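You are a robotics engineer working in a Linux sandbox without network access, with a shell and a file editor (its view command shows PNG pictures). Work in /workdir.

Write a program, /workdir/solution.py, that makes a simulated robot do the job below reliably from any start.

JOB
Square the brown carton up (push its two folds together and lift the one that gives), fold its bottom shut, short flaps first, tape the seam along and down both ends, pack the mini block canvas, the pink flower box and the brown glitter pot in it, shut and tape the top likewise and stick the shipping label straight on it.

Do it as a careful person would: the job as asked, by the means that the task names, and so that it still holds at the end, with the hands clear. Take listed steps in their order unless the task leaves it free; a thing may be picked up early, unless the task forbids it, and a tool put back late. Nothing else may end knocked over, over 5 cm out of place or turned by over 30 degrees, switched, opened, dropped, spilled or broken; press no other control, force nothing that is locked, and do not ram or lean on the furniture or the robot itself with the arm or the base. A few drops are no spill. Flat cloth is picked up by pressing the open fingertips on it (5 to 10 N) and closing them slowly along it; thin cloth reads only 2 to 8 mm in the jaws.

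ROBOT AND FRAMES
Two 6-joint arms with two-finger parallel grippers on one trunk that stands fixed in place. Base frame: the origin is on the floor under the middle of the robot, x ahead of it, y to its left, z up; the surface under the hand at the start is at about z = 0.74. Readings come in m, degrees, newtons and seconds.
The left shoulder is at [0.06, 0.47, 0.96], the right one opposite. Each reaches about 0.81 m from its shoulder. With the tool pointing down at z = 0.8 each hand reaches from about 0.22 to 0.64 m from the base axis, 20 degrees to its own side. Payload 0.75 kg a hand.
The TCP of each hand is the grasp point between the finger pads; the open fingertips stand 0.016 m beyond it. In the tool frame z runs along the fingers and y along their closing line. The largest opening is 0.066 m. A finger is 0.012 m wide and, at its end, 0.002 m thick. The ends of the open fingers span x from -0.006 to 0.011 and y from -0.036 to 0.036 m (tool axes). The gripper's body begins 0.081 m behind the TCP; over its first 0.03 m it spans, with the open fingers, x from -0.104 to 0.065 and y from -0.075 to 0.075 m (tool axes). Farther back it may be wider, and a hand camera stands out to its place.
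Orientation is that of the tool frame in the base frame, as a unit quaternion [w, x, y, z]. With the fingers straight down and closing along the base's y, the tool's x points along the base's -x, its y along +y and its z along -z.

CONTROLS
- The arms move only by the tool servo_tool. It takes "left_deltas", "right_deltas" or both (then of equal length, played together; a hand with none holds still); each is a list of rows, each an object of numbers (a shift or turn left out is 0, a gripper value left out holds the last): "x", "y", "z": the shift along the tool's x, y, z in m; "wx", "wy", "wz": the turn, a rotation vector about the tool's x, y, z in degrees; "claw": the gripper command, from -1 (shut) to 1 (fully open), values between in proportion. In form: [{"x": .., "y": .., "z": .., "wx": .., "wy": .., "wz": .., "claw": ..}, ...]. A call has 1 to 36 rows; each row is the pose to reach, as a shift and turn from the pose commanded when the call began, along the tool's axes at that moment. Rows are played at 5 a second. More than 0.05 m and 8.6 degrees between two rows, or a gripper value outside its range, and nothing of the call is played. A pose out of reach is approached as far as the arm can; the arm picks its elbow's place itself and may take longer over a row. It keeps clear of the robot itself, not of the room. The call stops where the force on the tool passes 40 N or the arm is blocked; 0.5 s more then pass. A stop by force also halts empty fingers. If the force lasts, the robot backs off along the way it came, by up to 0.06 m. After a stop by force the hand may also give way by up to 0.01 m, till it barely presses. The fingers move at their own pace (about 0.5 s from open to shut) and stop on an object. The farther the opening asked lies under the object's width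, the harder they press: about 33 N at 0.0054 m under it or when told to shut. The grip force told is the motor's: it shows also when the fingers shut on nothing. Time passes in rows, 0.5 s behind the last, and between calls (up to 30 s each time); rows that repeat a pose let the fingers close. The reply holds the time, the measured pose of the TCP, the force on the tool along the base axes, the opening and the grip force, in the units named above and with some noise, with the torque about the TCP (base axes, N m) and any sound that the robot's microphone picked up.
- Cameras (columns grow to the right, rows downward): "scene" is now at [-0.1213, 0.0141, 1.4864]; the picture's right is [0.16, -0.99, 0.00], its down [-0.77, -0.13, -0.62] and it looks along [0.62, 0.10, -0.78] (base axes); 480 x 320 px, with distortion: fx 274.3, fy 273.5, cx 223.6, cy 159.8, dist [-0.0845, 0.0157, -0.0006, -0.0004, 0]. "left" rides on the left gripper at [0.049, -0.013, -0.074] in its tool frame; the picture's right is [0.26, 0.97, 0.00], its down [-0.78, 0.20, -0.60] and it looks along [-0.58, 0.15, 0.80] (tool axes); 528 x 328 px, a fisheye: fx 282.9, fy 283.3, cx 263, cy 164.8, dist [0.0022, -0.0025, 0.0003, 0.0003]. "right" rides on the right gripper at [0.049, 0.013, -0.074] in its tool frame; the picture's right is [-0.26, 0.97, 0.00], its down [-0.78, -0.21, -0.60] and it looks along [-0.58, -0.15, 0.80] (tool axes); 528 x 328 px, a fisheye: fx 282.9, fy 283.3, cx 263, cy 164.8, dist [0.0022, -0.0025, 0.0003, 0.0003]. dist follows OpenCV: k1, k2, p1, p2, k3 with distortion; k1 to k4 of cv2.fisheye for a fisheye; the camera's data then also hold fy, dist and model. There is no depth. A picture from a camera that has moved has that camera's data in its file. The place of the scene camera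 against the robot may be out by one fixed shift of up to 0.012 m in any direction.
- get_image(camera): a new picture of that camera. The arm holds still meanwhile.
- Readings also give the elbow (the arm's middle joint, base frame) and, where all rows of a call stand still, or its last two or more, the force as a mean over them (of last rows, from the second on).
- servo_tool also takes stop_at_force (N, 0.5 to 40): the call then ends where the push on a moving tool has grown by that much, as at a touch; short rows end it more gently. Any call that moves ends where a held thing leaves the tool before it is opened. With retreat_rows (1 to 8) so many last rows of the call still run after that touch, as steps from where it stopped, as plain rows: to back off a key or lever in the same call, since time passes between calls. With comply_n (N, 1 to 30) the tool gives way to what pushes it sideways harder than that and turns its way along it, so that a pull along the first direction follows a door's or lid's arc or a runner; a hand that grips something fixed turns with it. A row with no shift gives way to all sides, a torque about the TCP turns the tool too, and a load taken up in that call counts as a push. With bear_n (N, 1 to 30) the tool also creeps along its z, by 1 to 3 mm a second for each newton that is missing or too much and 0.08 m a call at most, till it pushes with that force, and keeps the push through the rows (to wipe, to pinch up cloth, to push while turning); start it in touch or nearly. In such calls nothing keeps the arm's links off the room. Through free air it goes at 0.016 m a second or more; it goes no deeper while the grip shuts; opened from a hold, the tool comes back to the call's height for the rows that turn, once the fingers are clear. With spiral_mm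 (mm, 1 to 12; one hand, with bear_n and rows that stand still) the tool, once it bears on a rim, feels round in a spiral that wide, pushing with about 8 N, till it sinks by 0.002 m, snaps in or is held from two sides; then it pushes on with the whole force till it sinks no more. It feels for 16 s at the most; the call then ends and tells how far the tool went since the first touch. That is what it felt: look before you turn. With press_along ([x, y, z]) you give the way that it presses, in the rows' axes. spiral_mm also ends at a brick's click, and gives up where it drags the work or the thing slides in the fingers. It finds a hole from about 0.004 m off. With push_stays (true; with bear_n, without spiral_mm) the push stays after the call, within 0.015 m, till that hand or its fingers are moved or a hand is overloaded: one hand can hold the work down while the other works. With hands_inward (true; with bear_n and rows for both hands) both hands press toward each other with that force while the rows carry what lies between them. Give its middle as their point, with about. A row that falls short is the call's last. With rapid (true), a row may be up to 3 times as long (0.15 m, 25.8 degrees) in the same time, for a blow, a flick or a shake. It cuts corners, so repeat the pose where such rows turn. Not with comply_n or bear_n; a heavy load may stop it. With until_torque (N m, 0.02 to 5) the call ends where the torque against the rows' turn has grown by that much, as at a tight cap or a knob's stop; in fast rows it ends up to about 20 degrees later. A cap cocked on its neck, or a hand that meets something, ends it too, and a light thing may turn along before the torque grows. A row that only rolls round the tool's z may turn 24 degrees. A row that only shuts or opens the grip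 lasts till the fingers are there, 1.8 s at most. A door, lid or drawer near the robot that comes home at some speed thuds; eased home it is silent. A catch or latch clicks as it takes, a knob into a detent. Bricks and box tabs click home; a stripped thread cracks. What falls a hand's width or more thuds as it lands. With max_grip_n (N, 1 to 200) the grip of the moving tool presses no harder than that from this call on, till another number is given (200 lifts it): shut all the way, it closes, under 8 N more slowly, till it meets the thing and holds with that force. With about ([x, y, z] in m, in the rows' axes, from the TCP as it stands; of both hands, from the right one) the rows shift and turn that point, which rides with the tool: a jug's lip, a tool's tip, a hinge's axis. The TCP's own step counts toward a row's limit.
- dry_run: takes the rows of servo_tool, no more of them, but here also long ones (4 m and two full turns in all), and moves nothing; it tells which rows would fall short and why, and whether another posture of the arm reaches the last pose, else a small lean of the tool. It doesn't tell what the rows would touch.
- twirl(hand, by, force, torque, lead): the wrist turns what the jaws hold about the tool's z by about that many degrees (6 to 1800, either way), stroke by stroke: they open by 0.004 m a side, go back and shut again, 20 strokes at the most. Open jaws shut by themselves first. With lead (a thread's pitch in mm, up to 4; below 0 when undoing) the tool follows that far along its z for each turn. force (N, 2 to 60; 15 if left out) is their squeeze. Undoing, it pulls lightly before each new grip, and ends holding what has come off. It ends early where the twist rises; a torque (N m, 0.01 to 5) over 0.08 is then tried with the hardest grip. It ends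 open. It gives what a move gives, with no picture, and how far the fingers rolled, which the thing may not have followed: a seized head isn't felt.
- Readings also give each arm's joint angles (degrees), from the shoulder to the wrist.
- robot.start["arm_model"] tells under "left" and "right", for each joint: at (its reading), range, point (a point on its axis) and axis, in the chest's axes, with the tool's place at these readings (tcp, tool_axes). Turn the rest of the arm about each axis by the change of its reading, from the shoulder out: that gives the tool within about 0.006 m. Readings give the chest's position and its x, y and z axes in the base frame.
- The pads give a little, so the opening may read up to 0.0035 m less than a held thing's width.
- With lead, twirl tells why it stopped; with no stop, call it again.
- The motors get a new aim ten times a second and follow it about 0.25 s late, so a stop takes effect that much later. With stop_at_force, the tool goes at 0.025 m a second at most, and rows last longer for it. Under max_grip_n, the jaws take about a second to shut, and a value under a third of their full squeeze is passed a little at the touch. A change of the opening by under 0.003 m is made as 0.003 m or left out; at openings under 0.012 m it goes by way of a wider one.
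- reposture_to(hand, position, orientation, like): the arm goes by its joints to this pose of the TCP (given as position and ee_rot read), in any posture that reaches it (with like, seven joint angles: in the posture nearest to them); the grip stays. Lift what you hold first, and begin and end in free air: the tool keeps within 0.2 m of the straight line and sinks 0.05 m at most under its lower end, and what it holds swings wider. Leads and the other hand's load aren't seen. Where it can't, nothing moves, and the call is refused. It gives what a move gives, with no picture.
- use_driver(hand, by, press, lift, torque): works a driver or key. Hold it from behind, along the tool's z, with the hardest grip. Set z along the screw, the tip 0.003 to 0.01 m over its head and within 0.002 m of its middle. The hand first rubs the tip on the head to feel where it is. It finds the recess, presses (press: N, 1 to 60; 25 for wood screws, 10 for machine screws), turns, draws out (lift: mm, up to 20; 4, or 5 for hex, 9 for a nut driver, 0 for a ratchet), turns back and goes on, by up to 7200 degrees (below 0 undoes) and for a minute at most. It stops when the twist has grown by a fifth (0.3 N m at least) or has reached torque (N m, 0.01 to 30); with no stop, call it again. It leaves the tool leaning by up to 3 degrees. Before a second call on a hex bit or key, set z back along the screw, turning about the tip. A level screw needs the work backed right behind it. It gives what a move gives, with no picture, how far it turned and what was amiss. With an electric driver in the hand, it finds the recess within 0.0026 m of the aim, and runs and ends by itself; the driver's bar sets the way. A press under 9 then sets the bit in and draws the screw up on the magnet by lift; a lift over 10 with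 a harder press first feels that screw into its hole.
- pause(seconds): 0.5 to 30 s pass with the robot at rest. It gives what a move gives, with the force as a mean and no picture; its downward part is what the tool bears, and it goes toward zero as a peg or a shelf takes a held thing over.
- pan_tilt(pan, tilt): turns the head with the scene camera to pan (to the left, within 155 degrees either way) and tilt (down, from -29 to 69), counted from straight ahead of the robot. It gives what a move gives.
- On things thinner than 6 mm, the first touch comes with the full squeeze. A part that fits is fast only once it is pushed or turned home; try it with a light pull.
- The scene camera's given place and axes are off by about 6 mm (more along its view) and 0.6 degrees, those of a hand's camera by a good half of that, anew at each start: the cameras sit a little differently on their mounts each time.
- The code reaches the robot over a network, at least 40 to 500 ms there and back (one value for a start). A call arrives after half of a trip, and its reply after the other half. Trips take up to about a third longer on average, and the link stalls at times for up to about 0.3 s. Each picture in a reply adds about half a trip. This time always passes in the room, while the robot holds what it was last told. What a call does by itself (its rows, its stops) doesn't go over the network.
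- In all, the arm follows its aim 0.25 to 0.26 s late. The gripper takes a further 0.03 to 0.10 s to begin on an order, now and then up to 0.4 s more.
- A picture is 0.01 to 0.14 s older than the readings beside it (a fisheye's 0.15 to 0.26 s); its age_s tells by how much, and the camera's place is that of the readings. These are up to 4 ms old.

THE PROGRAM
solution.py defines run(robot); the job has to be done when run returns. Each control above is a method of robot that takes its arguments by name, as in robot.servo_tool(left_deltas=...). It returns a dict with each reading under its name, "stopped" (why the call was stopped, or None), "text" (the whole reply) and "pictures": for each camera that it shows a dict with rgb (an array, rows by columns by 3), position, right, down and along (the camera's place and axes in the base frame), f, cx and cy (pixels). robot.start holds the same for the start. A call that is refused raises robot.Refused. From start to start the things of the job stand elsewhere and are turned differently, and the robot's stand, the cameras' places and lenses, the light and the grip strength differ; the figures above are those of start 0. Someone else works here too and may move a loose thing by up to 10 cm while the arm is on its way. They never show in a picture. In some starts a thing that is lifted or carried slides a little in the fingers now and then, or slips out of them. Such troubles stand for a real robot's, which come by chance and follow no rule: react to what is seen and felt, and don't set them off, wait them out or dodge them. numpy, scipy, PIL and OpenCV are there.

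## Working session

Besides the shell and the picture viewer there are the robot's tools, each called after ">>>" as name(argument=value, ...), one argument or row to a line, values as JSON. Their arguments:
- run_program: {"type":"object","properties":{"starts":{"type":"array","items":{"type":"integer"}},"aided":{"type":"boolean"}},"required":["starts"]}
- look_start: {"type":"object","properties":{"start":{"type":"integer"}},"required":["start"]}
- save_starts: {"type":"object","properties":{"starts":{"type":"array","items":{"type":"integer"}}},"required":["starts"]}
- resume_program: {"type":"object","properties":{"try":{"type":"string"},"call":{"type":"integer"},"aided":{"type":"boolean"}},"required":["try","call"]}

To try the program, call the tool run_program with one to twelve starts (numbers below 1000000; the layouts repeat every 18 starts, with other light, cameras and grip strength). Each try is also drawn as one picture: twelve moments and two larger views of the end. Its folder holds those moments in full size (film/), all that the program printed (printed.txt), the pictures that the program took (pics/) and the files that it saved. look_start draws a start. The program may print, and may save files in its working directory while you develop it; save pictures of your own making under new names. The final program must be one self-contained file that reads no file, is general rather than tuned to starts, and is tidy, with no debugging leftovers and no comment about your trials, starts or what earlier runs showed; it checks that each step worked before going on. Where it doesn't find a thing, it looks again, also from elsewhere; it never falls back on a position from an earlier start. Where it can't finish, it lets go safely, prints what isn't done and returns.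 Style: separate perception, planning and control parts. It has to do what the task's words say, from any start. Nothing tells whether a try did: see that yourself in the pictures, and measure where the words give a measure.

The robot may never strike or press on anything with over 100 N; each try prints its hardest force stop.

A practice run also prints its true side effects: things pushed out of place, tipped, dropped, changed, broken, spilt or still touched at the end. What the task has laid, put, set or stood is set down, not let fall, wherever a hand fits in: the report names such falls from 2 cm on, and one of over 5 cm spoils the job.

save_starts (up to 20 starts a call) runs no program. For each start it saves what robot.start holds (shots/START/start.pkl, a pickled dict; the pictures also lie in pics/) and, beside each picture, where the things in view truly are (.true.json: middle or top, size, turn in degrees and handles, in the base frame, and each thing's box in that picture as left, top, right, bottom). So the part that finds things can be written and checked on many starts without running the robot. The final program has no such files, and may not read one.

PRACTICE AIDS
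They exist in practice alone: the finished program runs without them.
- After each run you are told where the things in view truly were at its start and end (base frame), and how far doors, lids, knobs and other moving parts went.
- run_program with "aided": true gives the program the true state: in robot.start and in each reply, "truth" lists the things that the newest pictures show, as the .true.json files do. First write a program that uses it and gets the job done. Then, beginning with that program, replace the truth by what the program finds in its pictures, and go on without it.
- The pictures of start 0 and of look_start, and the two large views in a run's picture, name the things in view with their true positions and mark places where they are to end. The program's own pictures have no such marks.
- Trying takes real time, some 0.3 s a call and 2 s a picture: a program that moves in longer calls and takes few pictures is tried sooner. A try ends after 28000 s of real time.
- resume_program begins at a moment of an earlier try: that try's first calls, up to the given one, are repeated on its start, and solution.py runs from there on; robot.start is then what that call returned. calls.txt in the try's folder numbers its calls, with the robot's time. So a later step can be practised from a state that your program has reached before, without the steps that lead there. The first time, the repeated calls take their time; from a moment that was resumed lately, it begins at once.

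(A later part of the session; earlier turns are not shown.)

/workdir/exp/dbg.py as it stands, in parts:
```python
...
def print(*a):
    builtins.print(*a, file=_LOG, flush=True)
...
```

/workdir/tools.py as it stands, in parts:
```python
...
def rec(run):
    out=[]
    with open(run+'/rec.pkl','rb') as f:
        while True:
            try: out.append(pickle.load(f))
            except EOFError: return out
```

```bash
cd /workdir && cat exp/dbg.py exp/gun.py exp/box.py exp/e29.py
```

```text
import pickle, builtins
np.set_printoptions(precision=3, suppress=True, linewidth=200)
_LOG = open("log.txt", "w")
def print(*a):
    builtins.print(*a, file=_LOG, flush=True)
def st(b, tag="", hands=HANDS):
    s = f"[{tag}] t={b.now['time']} n={getattr(b.robot,'n',0)}" + (f" STOP={b.now['stopped'][:90]}" if b.now['stopped'] else "")
    for h in hands:
        p, R = b.read(h)[:2]; a = b.aim(h)
        s += f" | {h[0]} p{p} e{np.round((p-a[0])*1000)} r{np.round(np.degrees(rotvec(R@a[1].T)),1)} F{b.force(h)} g{b.gap(h)}"
    print(s,b.heard); b.heard=''
def tr(b, keys=("carton",)):
    out = []
    for t in b.now.get("truth", []):
        if any(k in t["name"] for k in keys) and 'leaflet' not in t['name'] and 'inside' not in t['name']:
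            n = t["name"].replace("brown carton", "").replace(" flap","").replace("bottom","B").replace("top","T")
            if "now" in t: out.append(f"{n}={t['now']:.0f}")
            else: out.append(f"{n}@{t.get('centre', t.get('top'))} y{t.get('yaw')} t{t.get('tilt')}")
    print("   ", ";".join(sorted(out)))
def truth(b, name):
    for t in b.now.get("truth", []):
        if t["name"] == name: return t
class Rec:
    """wraps the robot, records all replies"""
    def __init__(self, robot):
        self.r = robot; self.start = robot.start; self.Refused = robot.Refused; self.log = []; self.bot = None
        self.f = open("rec.pkl", "wb"); self.n = 0
        pickle.dump(("start", {}, robot.start), self.f)
    def __getattr__(self, name):
        fn = getattr(self.r, name)
        def call(**k):
            out = fn(**k); self.n += 1
            pickle.dump((name, k, out), self.f); self.f.flush()
            return out
        return call
    def note(self, *a):
        pickle.dump(("note", {}, a), self.f); self.f.flush()

CAL={0:{'left':[1.68,0.79,-0.61,-5.86,0.04,-0.13,-2.79,2.72,3.59,-0.51,-0.17,-0.01],'right':[0.4,0.65,-1.22,-1.56,2.09,4.56,0.28,2.88,1.43,0.19,0.01,0]},
9:{'left':[-0.91,-0.98,1.13,2.56,-0.78,0.87,-2.02,-0.87,-0.46,0.02,-0.24,0.01],'right':[0.63,-0.28,0.62,-1.14,-1.45,-2.31,-4.31,0.33,-2.78,-0.19,0.05,-0.02]}}
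def mkbot(robot,start=9):
    b=Bot(Rec(robot))
    for h in HANDS:
        x=np.array(CAL[start][h]); b.offset[h]=x[:6]; b.mount[h]=np.r_[x[6:9]/1000,np.radians(x[9:])]
    return b
def see(b,*cams,keys=("carton",)):
    T={}
    for c in cams:
        b.look(c); T.update({t['name']:t for t in b.now.get('truth',[])})
    b.now['truth']=list(T.values()); tr(b,keys)
def snd(b):
    for l in b.now['text'].split('\n'):
        if not l.startswith(('left','right','chest','head','time','truth')): print('   TXT',l[:200])
def tip(p,R,off,claw=None,push=ZERO): return Pose(p-R@vec(*off),R,claw,push)
def fake(b): return b.robot.r.__class__.__name__=='Fake'
def ang(b,cam='scene'):
    if fake(b): return 90
    b.look(cam); c=truth(b,'brown carton'); w=truth(b,'brown carton left wall') or truth(b,'brown carton back wall')
    print('    wall',w and w['now'],c and (c['centre'],c['yaw'],c['tilt'])); return w and (w['now'] if 'left' in w['name'] else 180-w['now'])
_play=Bot.play
def _logged(self,tracks,**o):
    s=_play(self,tracks,**o)
    if not s and hasattr(self.robot,'note'):
        for h in tracks: self.robot.note('joint',h,self.command[h],self.goal[h],self.slide[h],self.joints(h),self.force(h),self.gap(h),self.push[h],self.burden[h])
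    return s
Bot.play=_logged
_approach=Bot.approach
def _appr(self,**ways):
    try: return _approach(self,**ways)
    except Unreachable:
        for h,poses in ways.items():
            kin=self.kin[h]; first=kin.ik(*poses[0][:2])[0]
            if self.posture(h,poses)[1]>=3: continue
            for q in (first, vec(*first[:3], wrap(first[3] + 180), -first[4], wrap(first[5] + 180))):
                s=h
                for a,b in zip(poses[:1]+poses,poses):
                    for t in np.linspace(0,1,12): q,m=kin.ik(*between(a,b,t),q)
                    s+=' '+str(q.round().astype(int).tolist()).replace(' ','')
                builtins.print(s)
        raise
Bot.approach=_appr
ROLLER=vec(.140,-.051,0); GRIP=vec(-.046,-.0165,-.0085); GLEAN=35; GCOM=vec(.03,-.005,0); GW=4.0
def gunpose(roller,back,tilt,gz,push=ZERO):
    gz=unit(gz); gx0=-unit(back); G=np.column_stack([gx0,np.cross(gz,gx0),gz])@rot(Z,-tilt)
    return Pose(roller+G@(GRIP-ROLLER), G@tool(0,GLEAN),None,push)
def campose(h,eye,at,roll=0):
    d=unit(at-eye); s=SIDE[h]
    yaw=math.degrees(math.atan2(d[1],d[0])); lean=math.degrees(math.acos(-d[2]))
    R=tool(yaw,lean,roll); c=unit(vec(-.42,.14*s,.9)); ax=np.cross(c,Z)
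    R=R@rot(ax,math.degrees(math.acos(c[2])))
    return Pose(eye-R@vec(.049,-.013*s,-.074),R)
def holdgun(b):
    T=tool(0,GLEAN).T; b.carry('right',GW,T@(GCOM-GRIP),T@(ROLLER-GRIP))
def truegun(b):
    if fake(b): return vec(.464,-.511,.769),10
    for cam in ('right','scene'):
        b.look(cam); g=truth(b,'red tape gun')
        if g: return np.array(g['centre']),g['yaw']
    return vec(.464,-.511,.769),10
def inhand(b):
    if fake(b): return ZERO
    c,_=truegun(b); P=b.read('right'); d=-(tool(0,GLEAN)@P.R.T@(c-P.p))-GRIP; print('   in hand',np.round(d*1000)); return d
def takegun(b,lift=.1):
    b.approach(right=[Pose(vec(.40,-.54,.90),tool(10,35),.6)])
    for k in range(4):
        c,yaw=truegun(b); G=rot(Z,yaw); h=c+G@GRIP; R=tool(yaw,GLEAN)
        b.move(right=Pose(h+Z*.05,R,.6))
        b.move(right=Pose(h,R),step=.015,hold=2)
        b.grip('right',-1,4); holdgun(b)
        s=b.move(right=Pose(h+Z*lift,R),step=.015); st(b,'lift',['right'])
        if not s:
            d=inhand(b)
            if np.abs(d).max()<.005: return
            b.move(right=Pose(h+Z*max(d[2],0),R),step=.012)
        b.carry('right'); b.grip('right',.6,3); b.move(right=Pose(h+Z*.12,R))
    raise Exception('no gun')
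def gunframe(b):
    """origin and axes of the gun in the tool frame, from truth"""
    if fake(b): return -tool(0,28).T@GRIP,tool(0,28).T
    for cam in ('right','scene'):
        b.look(cam); g=truth(b,'red tape gun')
        if g: break
    P=b.read('right'); c=P.R.T@(g['centre']-P.p); d=P.R.T@(np.array(g['centre'])-g['handles'][0])
    lean=math.degrees(math.atan2(d[2],-d[0])); G=tool(0,lean).T
    print('   gun lean',round(lean,1),'tcp',np.round(-G.T@c*1000)); return c,G
def rollpose(F,roller,back,tilt,gz,push=ZERO):
    c,Gt=F; gx0=-unit(back); G=np.column_stack([gx0,np.cross(gz,gx0),gz])@rot(Z,-tilt); R=G@Gt.T
    return Pose(roller-R@(c+Gt@ROLLER),R,None,push)
LOCAL={'':(0,-.08175,0),' back wall':(0,.08175,0),' left wall':(.11175,0,0),' right wall':(-.11175,0,0)}
PIV={}
for e,u in (('bottom',-1),('top',1)):
    PIV.update({f' front {e} flap':(0,-.08175,u*.0555),f' back {e} flap':(0,.08175,u*.0555),f' left {e} flap':(.11175,0,u*.052),f' right {e} flap':(-.11175,0,u*.052)})
def truebox(b,cams=('scene',),keys=('carton',)):
    if fake(b) and hasattr(b,'expect'): return b.expect
    T={}
    for c in cams:
        b.look(c); T.update({t['name']:t for t in b.now.get('truth',[])})
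    A,B=[],[]; s=''
    for n,t in sorted(T.items()):
        k=n.replace('brown carton','')
        if k in LOCAL: A.append(LOCAL[k]); B.append(t['centre'])
        if k in PIV: A.append(PIV[k]); B.append(t['pivot'])
        if 'now' in t: s+=f" {''.join(w[0] if w!='bottom' else 'B' for w in k.split())}={t['now']:.0f}"
    A,B=np.array(A),np.array(B)
    M=Rot.align_vectors(B-B.mean(0),A-A.mean(0))[0].as_matrix(); c=B.mean(0)-M@A.mean(0)
    print('    box',c,'a',M[:,0],'u',M[:,2],'res',round(np.abs(A@M.T+c-B).max(),4),s, [t for n,t in T.items() if 'tape' in n and 'gun' not in n])
    b.now['truth']=list(T.values())
    return c,M
both=lambda f: {h:f(h) for h in HANDS}
def level(M):
    return unit(M[:,0]*vec(1,1,0))
def square(b,A,e,goal,ge):
    """A: middle of the left fold; e: direction to the right fold"""
    gl,gr=.005,.0155
    OL,OR=(.002,-gl/2-.002,.014),(.002,gr/2+.002,.014)
    yaw=lambda e: bearing(e)+90
    L=lambda A,e,d,z,lean=30: tip(vec(*(A+e*d)[:2],z),rot(Z,yaw(e))@rot(X,-lean)@tool(0),OL,claw_for(gl))
    RR=lambda A,e,d,z,lean=30: tip(vec(*(A+e*d)[:2],z),rot(Z,yaw(e))@rot(X,lean)@tool(0),OR,claw_for(gr))
    def arc(A,e,th,push,lean=30,radial=False):
        a=math.radians(th); p=vec(.22+.16*math.cos(a),.16*math.sin(a)); p=p-unit(p-vec(.22*radial,0))*push
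        return RR(A,e,p[0],.7435+p[1],lean)
    b.move(left=L(A,e,-.01,.80),right=RR(A,e,.39,.80))
    b.move(left=L(A,e,-.007,.7465),right=RR(A,e,.387,.7495),step=.015,hold=2); st(b,'down')
    b.move(left=L(A,e,.008,.7465),right=RR(A,e,.355,.7505),step=.004,hold=2); st(b,'sq')
    b.move(left=[L(A,e,.008,.7465)]*2,right=[RR(A,e,.352,.765),RR(A,e,.35,.785)],step=.005,hold=2); st(b,'lift')
    assert ang(b)>6
    l,r=[],[]
    for th in np.arange(20,96,5):
        t=np.clip((th-30)/50,0,1); At=A+(goal-A)*t; et=unit(e+(ge-e)*t)
        l.append(L(At,et,.004,np.interp(th,[20,30,80,95],[.750,.759,.759,.754]),np.interp(th,[55,85],[30,42]))); r.append(arc(At,et,th,.012))
    b.move(left=l,right=r,step=.012,hold=2); st(b,'open')
    assert ang(b)>70
    A,e=goal,ge; b.expect=(A+e*.11+vec(.025,0,.8235),np.column_stack([-e,Z,np.cross(-e,Z)]))
    b.move(right=arc(A,e,100,.010,radial=True),step=.008)
    P=b.aim('left'); b.move(left=[shifted(P,-e*.04+Z*.04),shifted(P,-e*.16+Z*.18)])
    lean=lambda t: np.interp(t,[100,140],[30,10])
    b.move(right=[arc(A,e,t,.008,lean(t),True) for t in np.arange(100,141,4)],step=.012,hold=3); st(b,'over',['right']); ang(b)
    b.move(right=[arc(A,e,t,-.003,lean(t),True) for t in np.arange(140,99,-4)]+[arc(A,e,90,-.03,30,True)],step=.012,hold=1); st(b,'back',['right']); ang(b)
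    b.move(right=shifted(b.aim('right'),e*.08+Z*.03))
def hug(c,M,at,side,off,force,x):
    """x: direction of the hand camera"""
    a=M[:,0]*side; z=unit(-a+x*(.3 if side<0 else .1)); R=frame(z,np.cross(z,x))
    return Pose(c+M@vec(0,*at)+a*(.1135+off)-R@vec(.002,0,.016),R,1,-a*force)
def turn1(b,goal,ga):
    c,M=truebox(b); a=level(M); M=np.column_stack([a,Z,np.cross(a,Z)]); c=vec(c[0],c[1]-.004,.8235)
    P=lambda c,M,off,F=0: {h:hug(c,M,(.035,0),SIDE[h],off,F,M[:,2]) for h in HANDS}
    dy=wrap(bearing(ga)-bearing(a)); S=(-.004,7)
    way=[P(c+Z*.06,M,.05),P(c,M,.02),P(c,M,0),P(c,M,*S)]
    for t in np.linspace(0,1,10):
        Mt=rot(Z,dy*t)@rot(a,90*t)@M; ct=c+(goal-c)*t; ct[2]=.74+.03+.0835*abs(Mt[2,1])+.1355*abs(Mt[2,2])
        way.append(P(ct,Mt,*S))
    ct[2]=.8755; b.expect=(ct,Mt); way+=[P(ct,Mt,*S),P(ct,Mt,0),P(ct,Mt,.02),P(ct+Z*.01,Mt,.025)]
    W=lambda i,j: {h:[w[h] for w in way[i:j]] for h in HANDS}
    b.approach(**W(0,99)); st(b,'appr')
    b.move(**W(1,2),hold=1); b.move(**W(2,4),step=.006,hold=2); st(b,'hug'); truebox(b)
    b.move(**W(4,5),step=.01); b.move(**W(5,14),step=.02,turn=5,hold=2); st(b,'turned'); truebox(b)
    b.move(**W(14,15),step=.006,hold=2); st(b,'set')
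    b.move(**W(15,17),step=.008); b.move(**W(17,18)); st(b,'free')
def shorts(b,top,wait,H=.8755+.052):
    c,M=truebox(b); a=level(M); hd=bearing(a)
    def P(h,th,r=.062,lean=45,off=.002,F=0):
        s=SIDE[h]; t=math.radians(th); d=-a*s*math.sin(t)+Z*math.cos(t); o=a*s*math.cos(t)+Z*math.sin(t)
        p=vec(c[0],c[1],H)+a*s*.11175+d*r+o*off
        return tip(p,tool(hd+90+90*s,lean),(np.interp(th,[20,70],[-.003,.0065]),0,.016),1,-o*F*min(1,th/20))
    b.approach(**both(lambda h:[P(h,0,off=.03),P(h,45),P(h,90),P(h,140,.03,30)])); st(b,'appr')
    rr=lambda t: np.interp(t,[70,120],[.062,.04]); ll=lambda t:np.interp(t,[90,135,155],[45,30,22])
    b.move(**both(lambda h:[P(h,t,rr(t),ll(t),F=.28/rr(t)) for t in range(0,top+1,5)]),step=.01,hold=2); st(b,top); truebox(b)
    for w in wait:
        b.move(**both(lambda h:P(h,top,rr(top),ll(top),F=.28/rr(top))),step=.01)
        b.call('pause',seconds=w); truebox(b)
        b.move(**both(lambda h:[P(h,t,rr(t),ll(t)) for t in range(top,49,-10)]),step=.01,hold=2); st(b,'rel'); truebox(b)
    b.move(**both(lambda h:shifted(b.aim(h),a*SIDE[h]*.08+Z*.06)))
def longs(b,H=.8755+.0555):
    c,M=truebox(b); a=level(M); f=np.cross(a,Z); hd=bearing(a); o=vec(c[0],c[1],H)
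    def P(h,th,r=.062,off=.002,F=0):
        s=SIDE[h]; t=math.radians(th); d=-f*s*math.sin(t)+Z*math.cos(t); out=f*s*math.cos(t)+Z*math.sin(t)
        p=o+f*s*.08175+d*r+out*off; F=-out*F*min(1,th/20)
        if h=='right': return tip(p+a*.03,tool(hd-90,45),(np.interp(th,[20,70],[-.003,.0065]),0,.016),1,F)
        return tip(p+a*.03,tool(hd+180-10,62),(0.003,0,.014),-1,F)
    b.approach(left=[shifted(P('left',0,off=.035),a*.09+Z*.03),P('left',0,off=.035),P('left',90)],right=[shifted(P('right',0,off=.04),Z*.06),P('right',0),P('right',90)]); st(b,'appr')
    b.move(**both(lambda h:P(h,0,off=.025))); st(b,'ready')
    for t0 in (0,45):
        b.move(**both(lambda h:[P(h,t,F=5) for t in range(t0,min(t0+46,86),5)]),step=.008,hold=2); st(b,t0+45); truebox(b)
    b.move(**both(lambda h:[P(h,t) for t in range(80,29,-10)]),step=.01,hold=2); st(b,'rel'); truebox(b)
    b.move(right=shifted(b.aim('right'),-f*.05-a*.1+Z*.08),left=shifted(b.aim('left'),f*.02+a*.05+Z*.08))
def press(b,TOP=.9345,s=.07):
    c,M=truebox(b); a=level(M); o=vec(c[0],c[1],TOP)
    L=lambda z,F=0: tip(o+a*s+Z*z,tool(bearing(a)+180,55),(.0065,0,.016),1,-Z*F)
    b.approach(left=[L(.10),L(0)]); b.move(left=L(.055))
    b.move(left=[L(.02,5),L(0,13)],step=.008,hold=2); st(b,'pressed',['left']); truebox(b)
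    return L
def pinch(b,H=.8755+.052,gap=.011,wait=3):
    b.move(left=shifted(b.aim('left'),vec(-.03,.14,0)))
    for s in (-1,1):
        c,M=truebox(b); a=level(M); hd=bearing(a); o=vec(c[0],c[1],H); R=tool(hd-90,8)
        P=lambda g,z: tip(o+a*s*(.11175+np.interp(g,[.04,.066],[.004,.013])-g/2)+np.cross(a,Z)*.01+Z*z,R,(.002,0,.015),claw_for(g))
        if s<0: b.approach(right=[P(.066,.12),P(.066,-.028),P(.006,-.028)])
        b.move(right=[P(.066,.12),P(.066,.03)]); b.move(right=P(.066,-.03),step=.01,hold=1); st(b,'down',['right'])
        b.move(right=[P(g,-.03) for g in np.linspace(.06,gap,8)],hold=3); st(b,'shut',['right']); b.call('pause',seconds=wait); truebox(b)
        b.move(right=[P(g,-.025) for g in np.linspace(gap+.005,.066,6)]+[P(.066,.03),P(.066,.12)],step=.02)
    truebox(b)
def tape(b):
    holdgun(b)
    def box(cams=('scene',)):
        nonlocal a,o,gz,f
        c,M=truebox(b,cams); a=level(M); o=c-M[:,2]*.059; gz=np.cross(Z,a); f=-gz
    a=o=gz=f=None; box(); F=(-tool(0,34).T@GRIP,tool(0,34).T)
    P=lambda s,z,t,Fa=0,Fz=0: rollpose(F,o+a*s+Z*z,a,t,gz,a*Fa+Z*Fz)
    def where():
        cc,Gt=F; Q=b.read('right'); r=Q.p+Q.R@(cc+Gt@ROLLER)-o; G=Q.R@Gt
        return vec(r@a,r@gz,r[2]),math.degrees(math.atan2(-G[2,0],-G[:,0]@a))
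    def go(tag,*w,step=.006,look=False):
        nonlocal F
        b.move(right=[P(*x) for x in w],step=step,turn=4,hold=2); h=b.heard; st(b,tag,['right'])
        if look: F=gunframe(b)
        r,t=where(); print('      roller',np.round(r*1000),round(t,1),'cmd',np.round(w[-1],3)); return h
    b.approach(right=[P(-.16,0,74),P(-.15,-.05,76),P(-.1255,.022,70),P(.09,.012,50),P(.1255,-.01,28)]); F=gunframe(b)
    go('front',(-.15,-.05,76),step=.015,look=True)
    go('touch',(-.1255,-.05,76),(-.1255,-.05,76,4)); go('touch',(-.1255,-.05,76,5)); go('touch',(-.1255,-.05,76,6))
    T=68
    go('up',(-.1255,-.02,76,6,2),(-.1255,-.005,74,5,3),(-.1255,.022,72,0,3),(-.108,.022,T,1),(-.106,.012,T,1,-7),(-.05,.012,T,2,-7)); box()
    L=lambda s,n,z,F=0,hd=bearing(a)-35: tip(o+a*s+f*n+Z*z,tool(hd+180,60),(.0065,0,.014),-1,-Z*F)
    b.move(left=shifted(b.aim('left'),Z*.03),step=.01); box()
    b.move(left=[L(.065,.062,.03)])
    go('along',(.02,.012,60,2,-7),(.085,.012,50,2,-6),look=True); box()
    b.move(left=[L(.065,.062,0),L(.065,.062,0,10)],step=.008,hold=2); st(b,'held'); box()
    go('along',(.108,.012,45,2,-5)); box()
    go('edge',(.112,.013,45,2,-1),(.138,.010,40,1),(.135,-.008,30)); box()
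    for Fa in (3,4,5,6,7,8):
        if 'rip' in go('wall',(.1255,-.008,28,-Fa,0)): break
    box()
    for z in (-.018,-.028,-.038,-.048,-.055):
        h=go('down',(.1255,z,28,-Fa,-1)); box()
        if 'snap' in h: break
    else:
        for t in (34,40,46,52,58):
            if 'snap' in go('tilt',(.1255,z,t,-Fa)): break
    go('out',(.15,z,45),(.17,.04,70),step=.012,look=True); box()
    b.move(right=[P(.05,.1,70),P(-.12,.06,65)]); box()
    b.move(left=shifted(b.aim('left'),Z*.025+a*.02),step=.01)
    b.move(left=tip(o+a*.2+Z*.0,tool(bearing(a)+180,70),(0,0,0),1)); box(); b.look('left')
def run(robot):
    b=mkbot(robot); robot=b.robot
    b.call('pan_tilt',pan=-10,tilt=48)
    square(b,vec(.41,.02,0),-Y,vec(.40,-.075,0),-Y)
    turn1(b,vec(.39,-.20,0),heading(113))
    shorts(b,125,(.5,))
    pinch(b)
    longs(b)
    press(b)
    takegun(b)
    tape(b)
```

```bash
cd /workdir && cat sim.py tools.py t.sh show.sh build.sh; cat an2.py; cat r6.py
```

```text
"""kinematic stand-in for the robot: checks reach and row limits of a program"""
from tools import *
import runpy,os
class Fake:
    class Refused(Exception): pass
    def __init__(s,start):
        s.start=start; s.now=dict(start); s.K={h:Kin(h) for h in HANDS}; s.pose={}; s.q={}; s.t=0
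        for h in HANDS:
            s.q[h]=np.array(start[h+'_joint angles'])[[0,1,3,4,5,6]]; s.q[h]=s.q[h]-s.sag(h); s.pose[h]=s.K[h].fk(s.q[h])
    def sag(s,h): return vec(0,.156,.12,.6,.45,0)*s.K[h].weight(s.q[h])
    def out(s):
        for h in HANDS:
            q=s.q[h]+s.sag(h); p,R=s.K[h].fk(q); r=Rot.from_matrix(R).as_quat()
            s.now.update({h+'_position':list(p),h+'_ee_rot':[r[3],*r[:3]],h+'_joint angles':[q[0],q[1],0,*q[2:]],h+'_ft_force':[0,0,0],h+'_ft_torque':[0,0,0],'time':round(s.t,1)})
        return dict(s.now)
    def servo_tool(s,**k):
        for h in HANDS:
            rows=k.get(h+'_deltas')
            if not rows: continue
            p0,R0=s.pose[h]
            for r in rows:
                p=p0+R0@vec(*[r.get(a,0) for a in 'xyz']); R=R0@from_rotvec(np.radians([r.get(a,0) for a in('wx','wy','wz')]))
                assert np.linalg.norm(p-s.pose[h][0])<.05 and np.degrees(np.linalg.norm(rotvec(R@s.pose[h][1].T)))<8.6,'row too long'
                q,m=s.K[h].ik(p,R,s.q[h])
                if np.abs(q-s.q[h]).max()>25 or m<0: print('WARN',h,p.round(3),q.round(),s.q[h].round(),round(m))
                s.q[h]=q; s.pose[h]=(p,R)
            n=len(rows)
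        s.t+=n*.2+.7
        return s.out()
    def reposture_to(s,hand,position,orientation,like):
        s.q[hand]=np.array(like)[[0,1,3,4,5,6]]; s.pose[hand]=s.K[hand].fk(s.q[hand]); s.t+=3; return s.out()
    def get_image(s,camera): return {'text':'','pictures':pickle.load(open('/workdir/shots/9/start.pkl','rb'))['pictures'],'truth':s.start.get('truth') or rec('/workdir/runs/024_start9')[-1][2]['truth']}
    def pause(s,**k): return s.out()
    def pan_tilt(s,**k): return s.out()
if __name__=='__main__':
    a=sys.argv[1] if len(sys.argv)>1 else '9'
    if a.isdigit(): start=pickle.load(open(f'shots/{a}/start.pkl','rb'))
    else:
        start={}
        for n,k,o in [r for r in rec(a) if r[0]!='note'][:int(sys.argv[2])+1 if len(sys.argv)>2 else None]: start.update({a:v for a,v in o.items() if a!='truth' or v})
    os.makedirs('/tmp/f',exist_ok=True); os.chdir('/tmp/f'); f=Fake(start)
    runpy.run_path('/workdir/solution.py')['run'](f); print('ok',round(f.t),'s')
import sys,json,glob,pickle; sys.path.insert(0,'/workdir/src')
from base import *
np.set_printoptions(precision=4, suppress=True, linewidth=200)
def load(png):
    d=json.load(open(png[:-4]+'.json')); d['rgb']=cv2.imread(png)[:,:,::-1].copy(); return View(d)
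def ortho(v,z,c,size,res=0.0005,yaw=0,grid=0.02):
    n=(np.array(size)/res).astype(int)
    a,b=np.meshgrid((np.arange(n[0])-n[0]/2)*res,-(np.arange(n[1])-n[1]/2)*res)
    P=np.array([c[0],c[1],z])+a[...,None]*heading(yaw)+b[...,None]*heading(yaw+90)
    uv=v.project(P).astype(np.float32)
    im=cv2.remap(v.rgb[:,:,::-1],uv[...,0],uv[...,1],cv2.INTER_CUBIC)
    if grid:
        for i in range(-30,31):
            for j in range(-30,31):
                x=int(n[0]/2+i*grid/res); y=int(n[1]/2+j*grid/res)
                cv2.circle(im,(x,y),3 if i==j==0 else (2 if i%5==0 or j%5==0 else 1),(255,0,0),-1)
    return im
def last(k=-1): return sorted(glob.glob('/workdir/runs/*'),key=lambda s:(int(s.split('/')[-1].split('_')[0]),s))[k]
def rec(run):
    out=[]
    with open(run+'/rec.pkl','rb') as f:
        while True:
            try: out.append(pickle.load(f))
            except EOFError: return out
#!/bin/bash
cd /workdir; ./build.sh exp/dbg.py exp/gun.py exp/box.py "$@"
#!/bin/bash
# show.sh [cols] [scale] [skip]: log of the last run, montage of its pictures into v/a.png
cd /workdir; R=$(ls -d runs/* | sort -t/ -k2 -n | tail -1); echo $R; cut -c1-260 $R/log.txt | sed "s/ res 0.00[0-9]*//; s/\[\]//"; tail -4 $R/printed.txt | cut -c1-200
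rm -f v/a.png; python3 mont.py v/a.png ${1:-3} ${2:-1} $(ls $R/pics/*.png | tail -n +${3:-4})
#!/bin/bash
# build.sh file... : base + bot + given files -> solution.py
cd /workdir; cat src/base.py > solution.py; for f in src/bot.py "$@"; do printf '\n\n' >> solution.py; cat $f >> solution.py; done; python3 -m py_compile solution.py
from tools import *
import copy
def feats(v):
    f=cv2.GaussianBlur(v.rgb.astype(np.float32),(0,0),0.7)+4
    L=np.log(f); return L[...,0]-L[...,2], L.mean(2)
def model(c,yaw):
    # u along long axis (to the left), origin front wall centre; v towards top flaps
    G=rot(Z,yaw); E=[]
    def seg(a,b,kind,n):
        a=np.array(a);b=np.array(b)
        for t in np.linspace(.08,.92,n): E.append((c+G@(a+(b-a)*t),G@unit(b-a),kind))
    zb=.0126; zl=lambda y:.0126-.0058*(y+.05)/.16
    for s in(1,-1):
        seg((s*.0555,-.27,zb),(s*.0555,-.055,zb),1,16); seg((s*.052,-.045,zl(-.045)),(s*.052,.11,zl(.11)),1,12)
        seg((s*.0555,-.05,zb-.001),(s*.132,-.05,zb-.001),1,10)
    seg((-.05,-.05,zb),(.05,-.05,zb),1,8)
    def out(a,b,n): seg(a,b,0,n)
    out((.1355,-.267,zb),(.1355,-.053,zb),16); out((.132,-.047,zl(-.047)),(.132,.107,zl(.107)),12)
    out((-.1355,-.053,zb),(-.1355,-.267,zb),16); out((-.132,.107,zl(.107)),(-.132,-.047,zl(-.047)),12)
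    out((-.1355,-.267,zb),(-.056,-.267,zb),6); out((-.055,-.27,zb),(.055,-.27,zb),8); out((.056,-.267,zb),(.1355,-.267,zb),6)
    out((.132,.107,zl(.107)),(.056,.107,zl(.107)),6); out((.05,.11,zl(.11)),(-.05,.11,zl(.11)),8); out((-.056,.107,zl(.107)),(-.132,.107,zl(.107)),6)
    return np.array([e[0] for e in E]),np.array([e[1] for e in E]),np.array([e[2] for e in E])
def samp(im,uv): return cv2.remap(im,uv[...,0].astype(np.float32),uv[...,1].astype(np.float32),cv2.INTER_LINEAR,borderMode=cv2.BORDER_REPLICATE)
def fit(v,P,T,kind,dbg=None):
    ch,lum=feats(v); v0=v; x=np.zeros(6)
    def moved(x):
        w=copy.copy(v0); w.p=v0.p+x[:3]; w.R=from_rotvec(x[3:])@v0.R; return w
    dark=cv2.dilate((cv2.morphologyEx((lum<np.log(75)).astype(np.uint8),cv2.MORPH_OPEN,np.ones((9,9)))),np.ones((7,7))).astype(np.float32)
    for rng in [45,35,25,15,10,6,4,3,3]:
        w=moved(x); uv=w.project(P); t=w.project(P+T*.001)-uv; t/=np.linalg.norm(t,axis=1)[:,None]; n=np.c_[-t[:,1],t[:,0]]
        inn=w.project(P+np.cross(Z,T)*.001)-uv; n*=np.sign((n*inn).sum(1))[:,None]
        s=np.arange(-rng-4,rng+4.01,.5); g=uv[:,None]+n[:,None]*s[None,:,None]
        C=np.mean([samp(ch,g+t[:,None]*k) for k in(-2,0,2)],0); Lm=np.mean([samp(lum,g+t[:,None]*k) for k in(-2,0,2)],0)
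        Rr=C+Lm*0.7
        e=(Rr[:,10:-6]-Rr[:,6:-10])*(C[:,16:]>.4)*(C[:,:-16]<.3)*4
        ln=(Lm[:,16:]+Lm[:,:-16])/2-Lm[:,8:-8]; ln*=(C[:,16:]>.4)*(C[:,:-16]>.4)*(np.abs(Lm[:,16:]-Lm[:,:-16])<.15); ln*=15
        sc=np.where(kind[:,None]==0,e,ln)*(samp(dark,g)[:,8:-8]<.5)
        k=sc.argmax(1); best=sc.max(1); d=s[8:-8][k]
        ok=(best>.5)&(uv[:,0]>4)&(uv[:,0]<v.rgb.shape[1]-5)&(uv[:,1]>4)&(uv[:,1]<v.rgb.shape[0]-5)
        if rng>20: ok&=kind==0
        tgt=uv+n*d[:,None]
        f=lambda x:np.r_[((moved(x).project(P[ok])-tgt[ok])*n[ok]).sum(1),x[:3]/.03*max(1,rng/4),x[3:]/.1]
        r=least_squares(f,x,loss='soft_l1' if rng>10 else 'cauchy',f_scale=max(.5,rng/6),x_scale=[.01]*3+[.03]*3); x=r.x
    res=np.abs(f(x)[:-6])
    if dbg is not None:
        im=v.rgb[:,:,::-1].copy()
        for a in moved(x).project(P): cv2.circle(im,tuple(int(round(b)) for b in a),1,(255,0,0),-1)
        dbg.append(im)
    return moved(x),x,np.median(res),(res<1).sum()
if __name__=='__main__':
  for run,c,yaw in [('runs/007_start0',vec(.4223,-.118,.74),4.4),('runs/007_start9',vec(.435,-.09,.74),0)]:
    L=rec(run); P,T,kind=model(c,yaw); out=[]; dbg=[]
    for i,(n,k,o) in enumerate(L):
        if n=='get_image' and k['camera']!='scene':
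            h=k['camera']; v=View(o['pictures'][h]); r=L[i-2][2]
            w,x,res,cnt=fit(v,P,T,kind,dbg)
            q=np.array(r[h+'_joint angles'])[[0,1,3,4,5,6]]; p=np.array(r[h+'_position'])
            dR=w.R@v.R.T; tcp=w.p+dR@(p-v.p)
            print(h[0],q.round(0),'dTCP',((tcp-p)*1000).round(0),'rot',np.degrees(x[3:]).round(1),'tool',(np.degrees(x[3:])@Kin(h).fk(q)[1]).round(1),res.round(2),cnt)
            out.append((h,r,v.p,v.R,w.p,w.R,res,cnt,L[i-1][2][2]))
    pickle.dump(out,open(run+'/true.pkl','wb'))
  cv2.imwrite('v/a.png',cv2.resize(np.vstack([np.hstack(dbg[k*4:k*4+4]) for k in (0,1,4,5)]),None,fx=.75,fy=.75,interpolation=cv2.INTER_AREA))
from reach import *
def fine(h,poses):
    kin=K[h]; first=kin.ik(*poses[0][:2])[0]; out=[]
    for q in (first, vec(*first[:3], wrap(first[3] + 180), -first[4], wrap(first[5] + 180))):
        worst,ext,bend=1e3,0,1e3
        for a,b in zip(poses[:1]+poses,poses):
            n=pieces(a,b,.015,5)
            for t in np.arange(1,n+1)/n:
                p,R=between(a,b,t); q,m=kin.ik(p,R,q); worst=min(worst,175-abs(q[3]),175-abs(q[5]),126-q[4],q[4]+105); bend=min(bend,abs(q[4]))
                ext=max(ext,np.linalg.norm(p-R[:,2]*.2-kin.shoulder))
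        out.append((worst,bend,ext))
    return max(out)
def way(cx,cy,hd,TOP,lean=34.5,t0=76,t1=28):
    a=heading(hd); gz=np.cross(Z,a); o=vec(cx,cy,TOP); Gt=tool(0,lean).T; F=(-Gt@GRIP,Gt)
    P=lambda s,z,t: rollpose(F,o+a*s+Z*z,a,t,gz)
    return [P(-.145,-.05,t0),P(-.1255,.022,t0-6),P(.09,.012,50),P(.138,.012,40),P(.135,-.01,t1+4),P(.1255,-.01,t1),P(.1255,-.055,t1)]
if __name__=='__main__':
  for TOP in (.9345,.8585):
      for cx in (.38,.41):
        print('top',TOP,'cx',cx,'   cy=-.15 .. -.23')
        for hd in (105,110,115,120,125):
            print('   ',hd,' | '.join('%4.0f %2.0f %.3f'%fine('right',way(cx,cy,hd,TOP)) for cy in (-.15,-.17,-.19,-.21,-.23)))
```

```bash
cd /workdir && ls runs | tail -5; ls runs/061_start9 runs/061_start9/pics | head -80; tail -50 runs/061_start9/log.txt | cut -c1-260; tail -5 runs/061_start9/calls.txt
```

```text
057_start9
058_start9
059_start9
060_start9
061_start9
runs/061_start9:
calls.txt
film
film.png
log.txt
pics
printed.txt
rec.pkl
solution.py

runs/061_start9/pics:
000_left.json
000_left.png
000_right.json
000_right.png
000_scene.json
000_scene.png
008_scene.json
008_scene.png
011_scene.json
011_scene.png
016_scene.json
016_scene.png
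018_scene.json
018_scene.png
020_scene.json
020_scene.png
026_scene.json
026_scene.png
030_scene.json
030_scene.png
034_scene.json
034_scene.png
040_scene.json
040_scene.png
043_scene.json
043_scene.png
045_scene.json
045_scene.png
048_scene.json
048_scene.png
056_scene.json
056_scene.png
058_scene.json
058_scene.png
064_scene.json
064_scene.png
066_scene.json
066_scene.png
067_scene.json
067_scene.png
072_scene.json
072_scene.png
074_scene.json
074_scene.png
076_scene.json
076_scene.png
078_scene.json
078_scene.png
082_scene.json
082_scene.png
084_right.json
084_right.png
090_right.json
090_right.png
091_scene.json
091_scene.png
094_right.json
094_right.png
097_right.json
097_right.png
104_scene.json
104_scene.png
106_scene.json
106_scene.png
111_right.json
111_right.png
112_scene.json
112_scene.png
114_scene.json
      roller [-47.  -0.  12.] 67.9 cmd [-0.05   0.012 68.     2.    -7.   ]
    box [ 0.378 -0.179  0.876] a [-0.438  0.899  0.002] u [-0.002  0.001 -1.   ] res 0.001  bBf=91 bw=91 fBf=91 ftf=1 lBf=100 ltf=-0 lw=89 rBf=100 rw=89 []
    box [ 0.378 -0.179  0.876] a [-0.438  0.899  0.002] u [-0.002  0.001 -1.   ] res 0.001  bBf=91 bw=91 fBf=91 ftf=1 lBf=100 ltf=-0 lw=89 rBf=100 rw=89 []
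[along] t=188.2 n=94 | r p[ 0.306 -0.008  1.112] e[-1.  5. -1.] r[0.9 0.1 0.3] F[ -1.  -12.   -1.1] g0.0216 heard: rip, rip, rip, rip
   gun lean 34.6 tcp [-49. -18.  -8.]
      roller [91. -0.  9.] 50.9 cmd [ 0.085  0.012 50.     2.    -6.   ]
    box [ 0.378 -0.179  0.876] a [-0.432  0.902  0.   ] u [ 0.  0. -1.] res 0.0007  bBf=91 btf=1 bw=91 fBf=91 ftf=1 lBf=99 ltf=-0 lw=89 []
[held] t=191.4 n=97 | l p[ 0.405 -0.088  0.95 ] e[-2. -3.  2.] r[-1.2  0.4  0.3] F[-1.3  1.3 21.9] g0.0 | r p[ 0.306 -0.008  1.111] e[-2.  5. -1.] r[0.9 0.1 0.3] F[ -0.3 -11.8  -2.2] g0.0216 
    box [ 0.378 -0.179  0.876] a [-0.432  0.902  0.   ] u [ 0.  0. -1.] res 0.0007  bBf=91 btf=1 bw=91 fBf=91 ftf=1 lBf=99 ltf=-0 lw=89 []
[along] t=194.2 n=99 | r p[0.283 0.029 1.097] e[-8.  7. -7.] r[ 3.6  1.2 -0.3] F[ -0.9 -16.4  -8.4] g0.0216 heard: rip
      roller [128.   3.  -2.] 48.7 cmd [ 0.108  0.012 45.     2.    -5.   ]
    box [ 0.378 -0.179  0.876] a [-0.432  0.902  0.   ] u [ 0.  0. -1.] res 0.0007  bBf=91 btf=1 bw=91 fBf=91 ftf=1 lBf=99 ltf=-0 lw=89 []
[edge] t=198.9 n=101 | r p[0.264 0.08  1.054] e[1. 0. 4.] r[ 0.9  0.1 -0.5] F[ -0.6 -22.3  -6.8] g0.0216 
      roller [137.  -0.  -6.] 30.8 cmd [ 0.135 -0.008 30.   ]
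    box [ 0.378 -0.179  0.876] a [-0.432  0.902  0.   ] u [ 0.  0. -1.] res 0.0007  bBf=91 btf=1 bw=91 fBf=91 ftf=1 lBf=99 ltf=-0 lw=89 []
[wall] t=200.7 n=103 | r p[0.267 0.071 1.048] e[ 1. -3.  3.] r[-0.2  0.2 -0.7] F[-0.7 29.9 -3.5] g0.0217 
      roller [122.   3.  -5.] 28.0 cmd [ 0.126 -0.008 28.    -3.     0.   ]
[wall] t=202.0 n=104 | r p[0.267 0.071 1.048] e[ 1. -4.  4.] r[-0.2  0.  -0.8] F[ 0.5 25.2 -5.1] g0.0217 
      roller [121.   3.  -4.] 27.9 cmd [ 0.126 -0.008 28.    -4.     0.   ]
[wall] t=203.3 n=105 | r p[0.267 0.069 1.051] e[ 2. -6.  6.] r[-0.  -0.1 -1.5] F[-1.7 -0.1 -8.6] g0.0219 
      roller [120.   5.  -2.] 27.9 cmd [ 0.126 -0.008 28.    -5.     0.   ]
[wall] t=204.6 n=106 | r p[0.27  0.068 1.05 ] e[ 4. -6.  5.] r[-0.2 -0.1 -1.8] F[-1.6 17.2 -5.4] g0.0222 heard: rip
      roller [118.   3.  -2.] 27.8 cmd [ 0.126 -0.008 28.    -6.     0.   ]
    box [ 0.378 -0.179  0.876] a [-0.432  0.902  0.   ] u [ 0.  0. -1.] res 0.0007  bBf=91 btf=1 bw=91 fBf=91 ftf=1 lBf=98 ltf=-0 lw=89 []
[down] t=206.4 n=108 | r p[0.27  0.068 1.043] e[ 5. -7.  8.] r[-0.4 -0.2 -1.7] F[-2.5  5.6  0.3] g0.0223 heard: rip
      roller [117.   3.  -9.] 27.6 cmd [ 0.126 -0.018 28.    -6.    -1.   ]
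    box [ 0.378 -0.179  0.876] a [-0.432  0.902  0.   ] u [ 0.  0. -1.] res 0.0007  bBf=91 btf=1 bw=91 fBf=91 ftf=1 lBf=98 ltf=-0 lw=89 []
[down] t=208.1 n=110 | r p[0.271 0.069 1.025] e[ 5. -5.  0.] r[-1.2 -0.3 -1.7] F[-2.   1.3 -0.4] g0.0225 heard: rip
      roller [116.   3. -25.] 26.8 cmd [ 0.126 -0.028 28.    -6.    -1.   ]
    box [ 0.378 -0.179  0.876] a [-0.432  0.902  0.   ] u [ 0.  0. -1.] res 0.0007  bBf=91 btf=1 bw=91 fBf=91 ftf=1 lBf=98 ltf=-0 lw=89 []
[down] t=209.9 n=112 | r p[0.27  0.068 1.017] e[ 5. -6.  2.] r[-1.3 -0.2 -1.6] F[-1.6  2.5 -0.5] g0.0226 
      roller [115.   3. -33.] 26.7 cmd [ 0.126 -0.038 28.    -6.    -1.   ]
    box [ 0.378 -0.179  0.876] a [-0.433  0.901  0.001] u [-0.001  0.    -1.   ] res 0.0007  bBf=91 btf=1 bw=91 fBf=91 ftf=1 lBf=98 ltf=-0 lw=89 []
[down] t=211.6 n=114 | r p[0.27  0.069 1.005] e[ 5. -6.  0.] r[-1.5 -0.3 -1.7] F[-2.7  3.7 -0.1] g0.0226 
      roller [115.   3. -44.] 26.5 cmd [ 0.126 -0.048 28.    -6.    -1.   ]
    box [ 0.378 -0.179  0.876] a [-0.434  0.901  0.001] u [-0.001  0.    -1.   ] res 0.0007  bBf=91 btf=1 bw=91 fBf=91 ftf=1 lBf=98 ltf=-0 lw=89 []
[down] t=213.4 n=116 | r p[0.271 0.068 0.998] e[ 5. -6.  0.] r[-1.3 -0.3 -1.8] F[-2.4  4.5  0.5] g0.0226 
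      roller [116.   3. -51.] 26.7 cmd [ 0.126 -0.055 28.    -6.    -1.   ]
    box [ 0.378 -0.179  0.876] a [-0.434  0.901  0.001] u [-0.001  0.    -1.   ] res 0.0007  bBf=91 btf=1 bw=91 fBf=91 ftf=1 lBf=98 ltf=-0 lw=89 []
[tilt] t=215.6 n=118 | r p[0.28  0.054 1.014] e[ 9. -8.  1.] r[-2.5 -0.4 -2.1] F[-0.5 25.5 -6.8] g0.0229 
      roller [109.   3. -48.] 31.6 cmd [ 0.126 -0.055 34.    -6.   ]
[tilt] t=217.4 n=119 | r p[0.287 0.04  1.028] e[10. -9.  1.] r[-2.7 -0.4 -1.6] F[ 0.2 24.  -6.1] g0.0229 
      roller [107.   1. -48.] 37.4 cmd [ 0.126 -0.055 40.    -6.   ]
[tilt] t=219.3 n=120 | r p[0.292 0.026 1.042] e[ 8. -9.  3.] r[-3.3 -0.4 -1.5] F[-0.2 22.2 -5.2] g0.0229 heard: snap
      roller [106.   2. -46.] 42.9 cmd [ 0.126 -0.055 46.    -6.   ]
[out] t=223.5 n=121 | r p[0.3   0.011 1.166] e[3. 3. 2.] r[ 0.2  0.1 -0.1] F[ 1.1  6.5 -7.1] g0.0228 
   gun lean 35.3 tcp [-54. -10.  -9.]
      roller [179.  -5.  35.] 70.2 cmd [ 0.17  0.04 70.  ]
    box [ 0.378 -0.179  0.876] a [-0.435  0.9    0.   ] u [ 0.  0. -1.] res 0.0008  bBf=91 btf=1 bw=91 fBf=91 ftf=1 lBf=97 ltf=-0 lw=89 []
    box [ 0.378 -0.179  0.876] a [-0.435  0.9    0.   ] u [ 0.  0. -1.] res 0.0008  bBf=91 btf=1 bw=91 fBf=91 ftf=1 lBf=97 ltf=-0 lw=89 []
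122 223.7 s get_image
123 224.0 s get_image
124 227.2 s servo_tool
125 227.3 s get_image
126 228.9 s servo_tool
```

View /workdir/runs/061_start9/film.png

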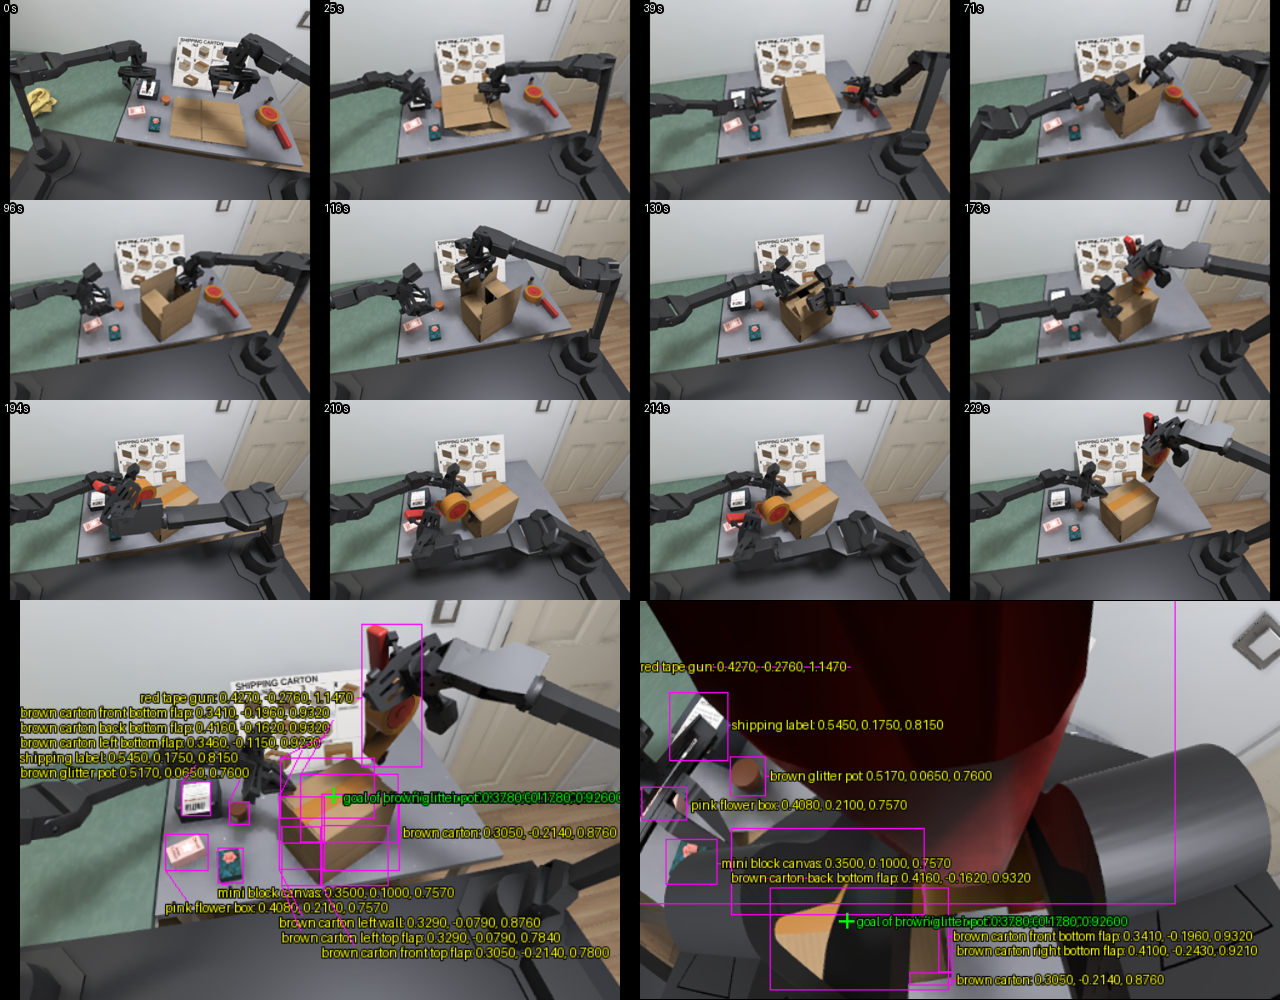

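View /workdir/start0/pics/000_scene.png

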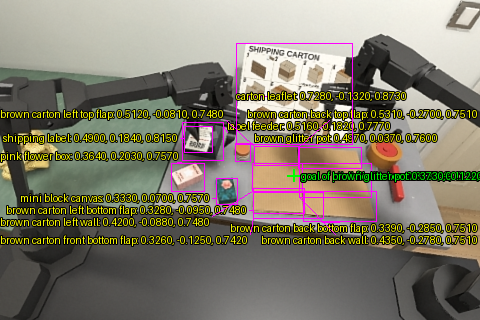

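```bash
cd /workdir
python3 - <<'E'
from tools import *
L=[r for r in rec('runs/061_start9') if r[0]!='note']
print(len(L))
for i in (124,126): print(i,L[i][0],L[i][2].get('left_joint angles'),L[i][2].get('right_joint angles'),L[i][2].get('left_position'),L[i][2].get('right_position'))
for t in L[0][2]['truth']:
    if 'carton' not in t['name'] or 'leaf' in t['name']: print(t)
E
cat runs/061_start9/printed.txt | tail -20 | cut -c1-250
```

```text
127
124 servo_tool [46.9, 44.4, 0.0, 62.8, 64.0, 50.3, -89.5] [45.2, -14.9, 0.0, 98.9, 140.0, -49.5, 23.2] [0.3968, -0.0924, 0.9411] [0.4251, -0.2405, 1.1947]
126 servo_tool [46.5, 39.2, 0.0, 68.5, 62.4, 51.0, -89.0] [45.2, -15.0, 0.0, 99.0, 140.3, -49.3, 23.0] [0.3868, -0.0739, 0.9568] [0.4248, -0.24, 1.1943]
{'name': 'mini block canvas', 'centre': [0.35, 0.1, 0.757], 'size': [0.056, 0.08, 0.035], 'yaw': -87.0, 'tilt': 0, 'foot_top_z': [0.74, 0.775]}
{'name': 'pink flower box', 'centre': [0.408, 0.21, 0.757], 'size': [0.052, 0.09, 0.034], 'yaw': -159.0, 'tilt': 0, 'foot_top_z': [0.74, 0.774]}
{'name': 'brown glitter pot', 'centre': [0.517, 0.065, 0.76], 'size': [0.052, 0.052, 0.04], 'yaw': 143.0, 'tilt': 0, 'foot_top_z': [0.74, 0.78]}
{'name': 'shipping label', 'centre': [0.545, 0.175, 0.815], 'size': [0.076, 0.114, 0.0], 'yaw': -90.0, 'tilt': 0, 'foot_top_z': [0.814, 0.816]}
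{'name': 'label feeder', 'centre': [0.571, 0.175, 0.777], 'size': [0.12, 0.118, 0.075], 'yaw': -90.0, 'tilt': 0, 'foot_top_z': [0.74, 0.815]}
Traceback (most recent call last):
  File "solution.py", line 707, in run
    tape(b)
    ~~~~^^^
  File "solution.py", line 696, in tape
    b.move(left=tip(o+a*.2+Z*.0,tool(bearing(a)+180,70),(0,0,0),1)); box(); b.look('left')
    ~~~~~~^^^^^^^^^^^^^^^^^^^^^^^^^^^^^^^^^^^^^^^^^^^^^^^^^^^^^^^^^
  File "solution.py", line 340, in move
    q = {h: self.solve(h, between(w[k - 1], w[k], u), last[h]) for h, w in ways.items()}
            ~~~~~~~~~~^^^^^^^^^^^^^^^^^^^^^^^^^^^^^^^^^^^^^^^^
  File "solution.py", line 326, in solve
    raise Unreachable(f"the {hand} hand does not reach {np.round(pose[0], 3)} (joints {np.round(q)})")
<run_path>.Unreachable: the left hand does not reach [ 0.295 -0.002  0.937] (joints [  62.   16.  122.  174.   28. -176.])
```

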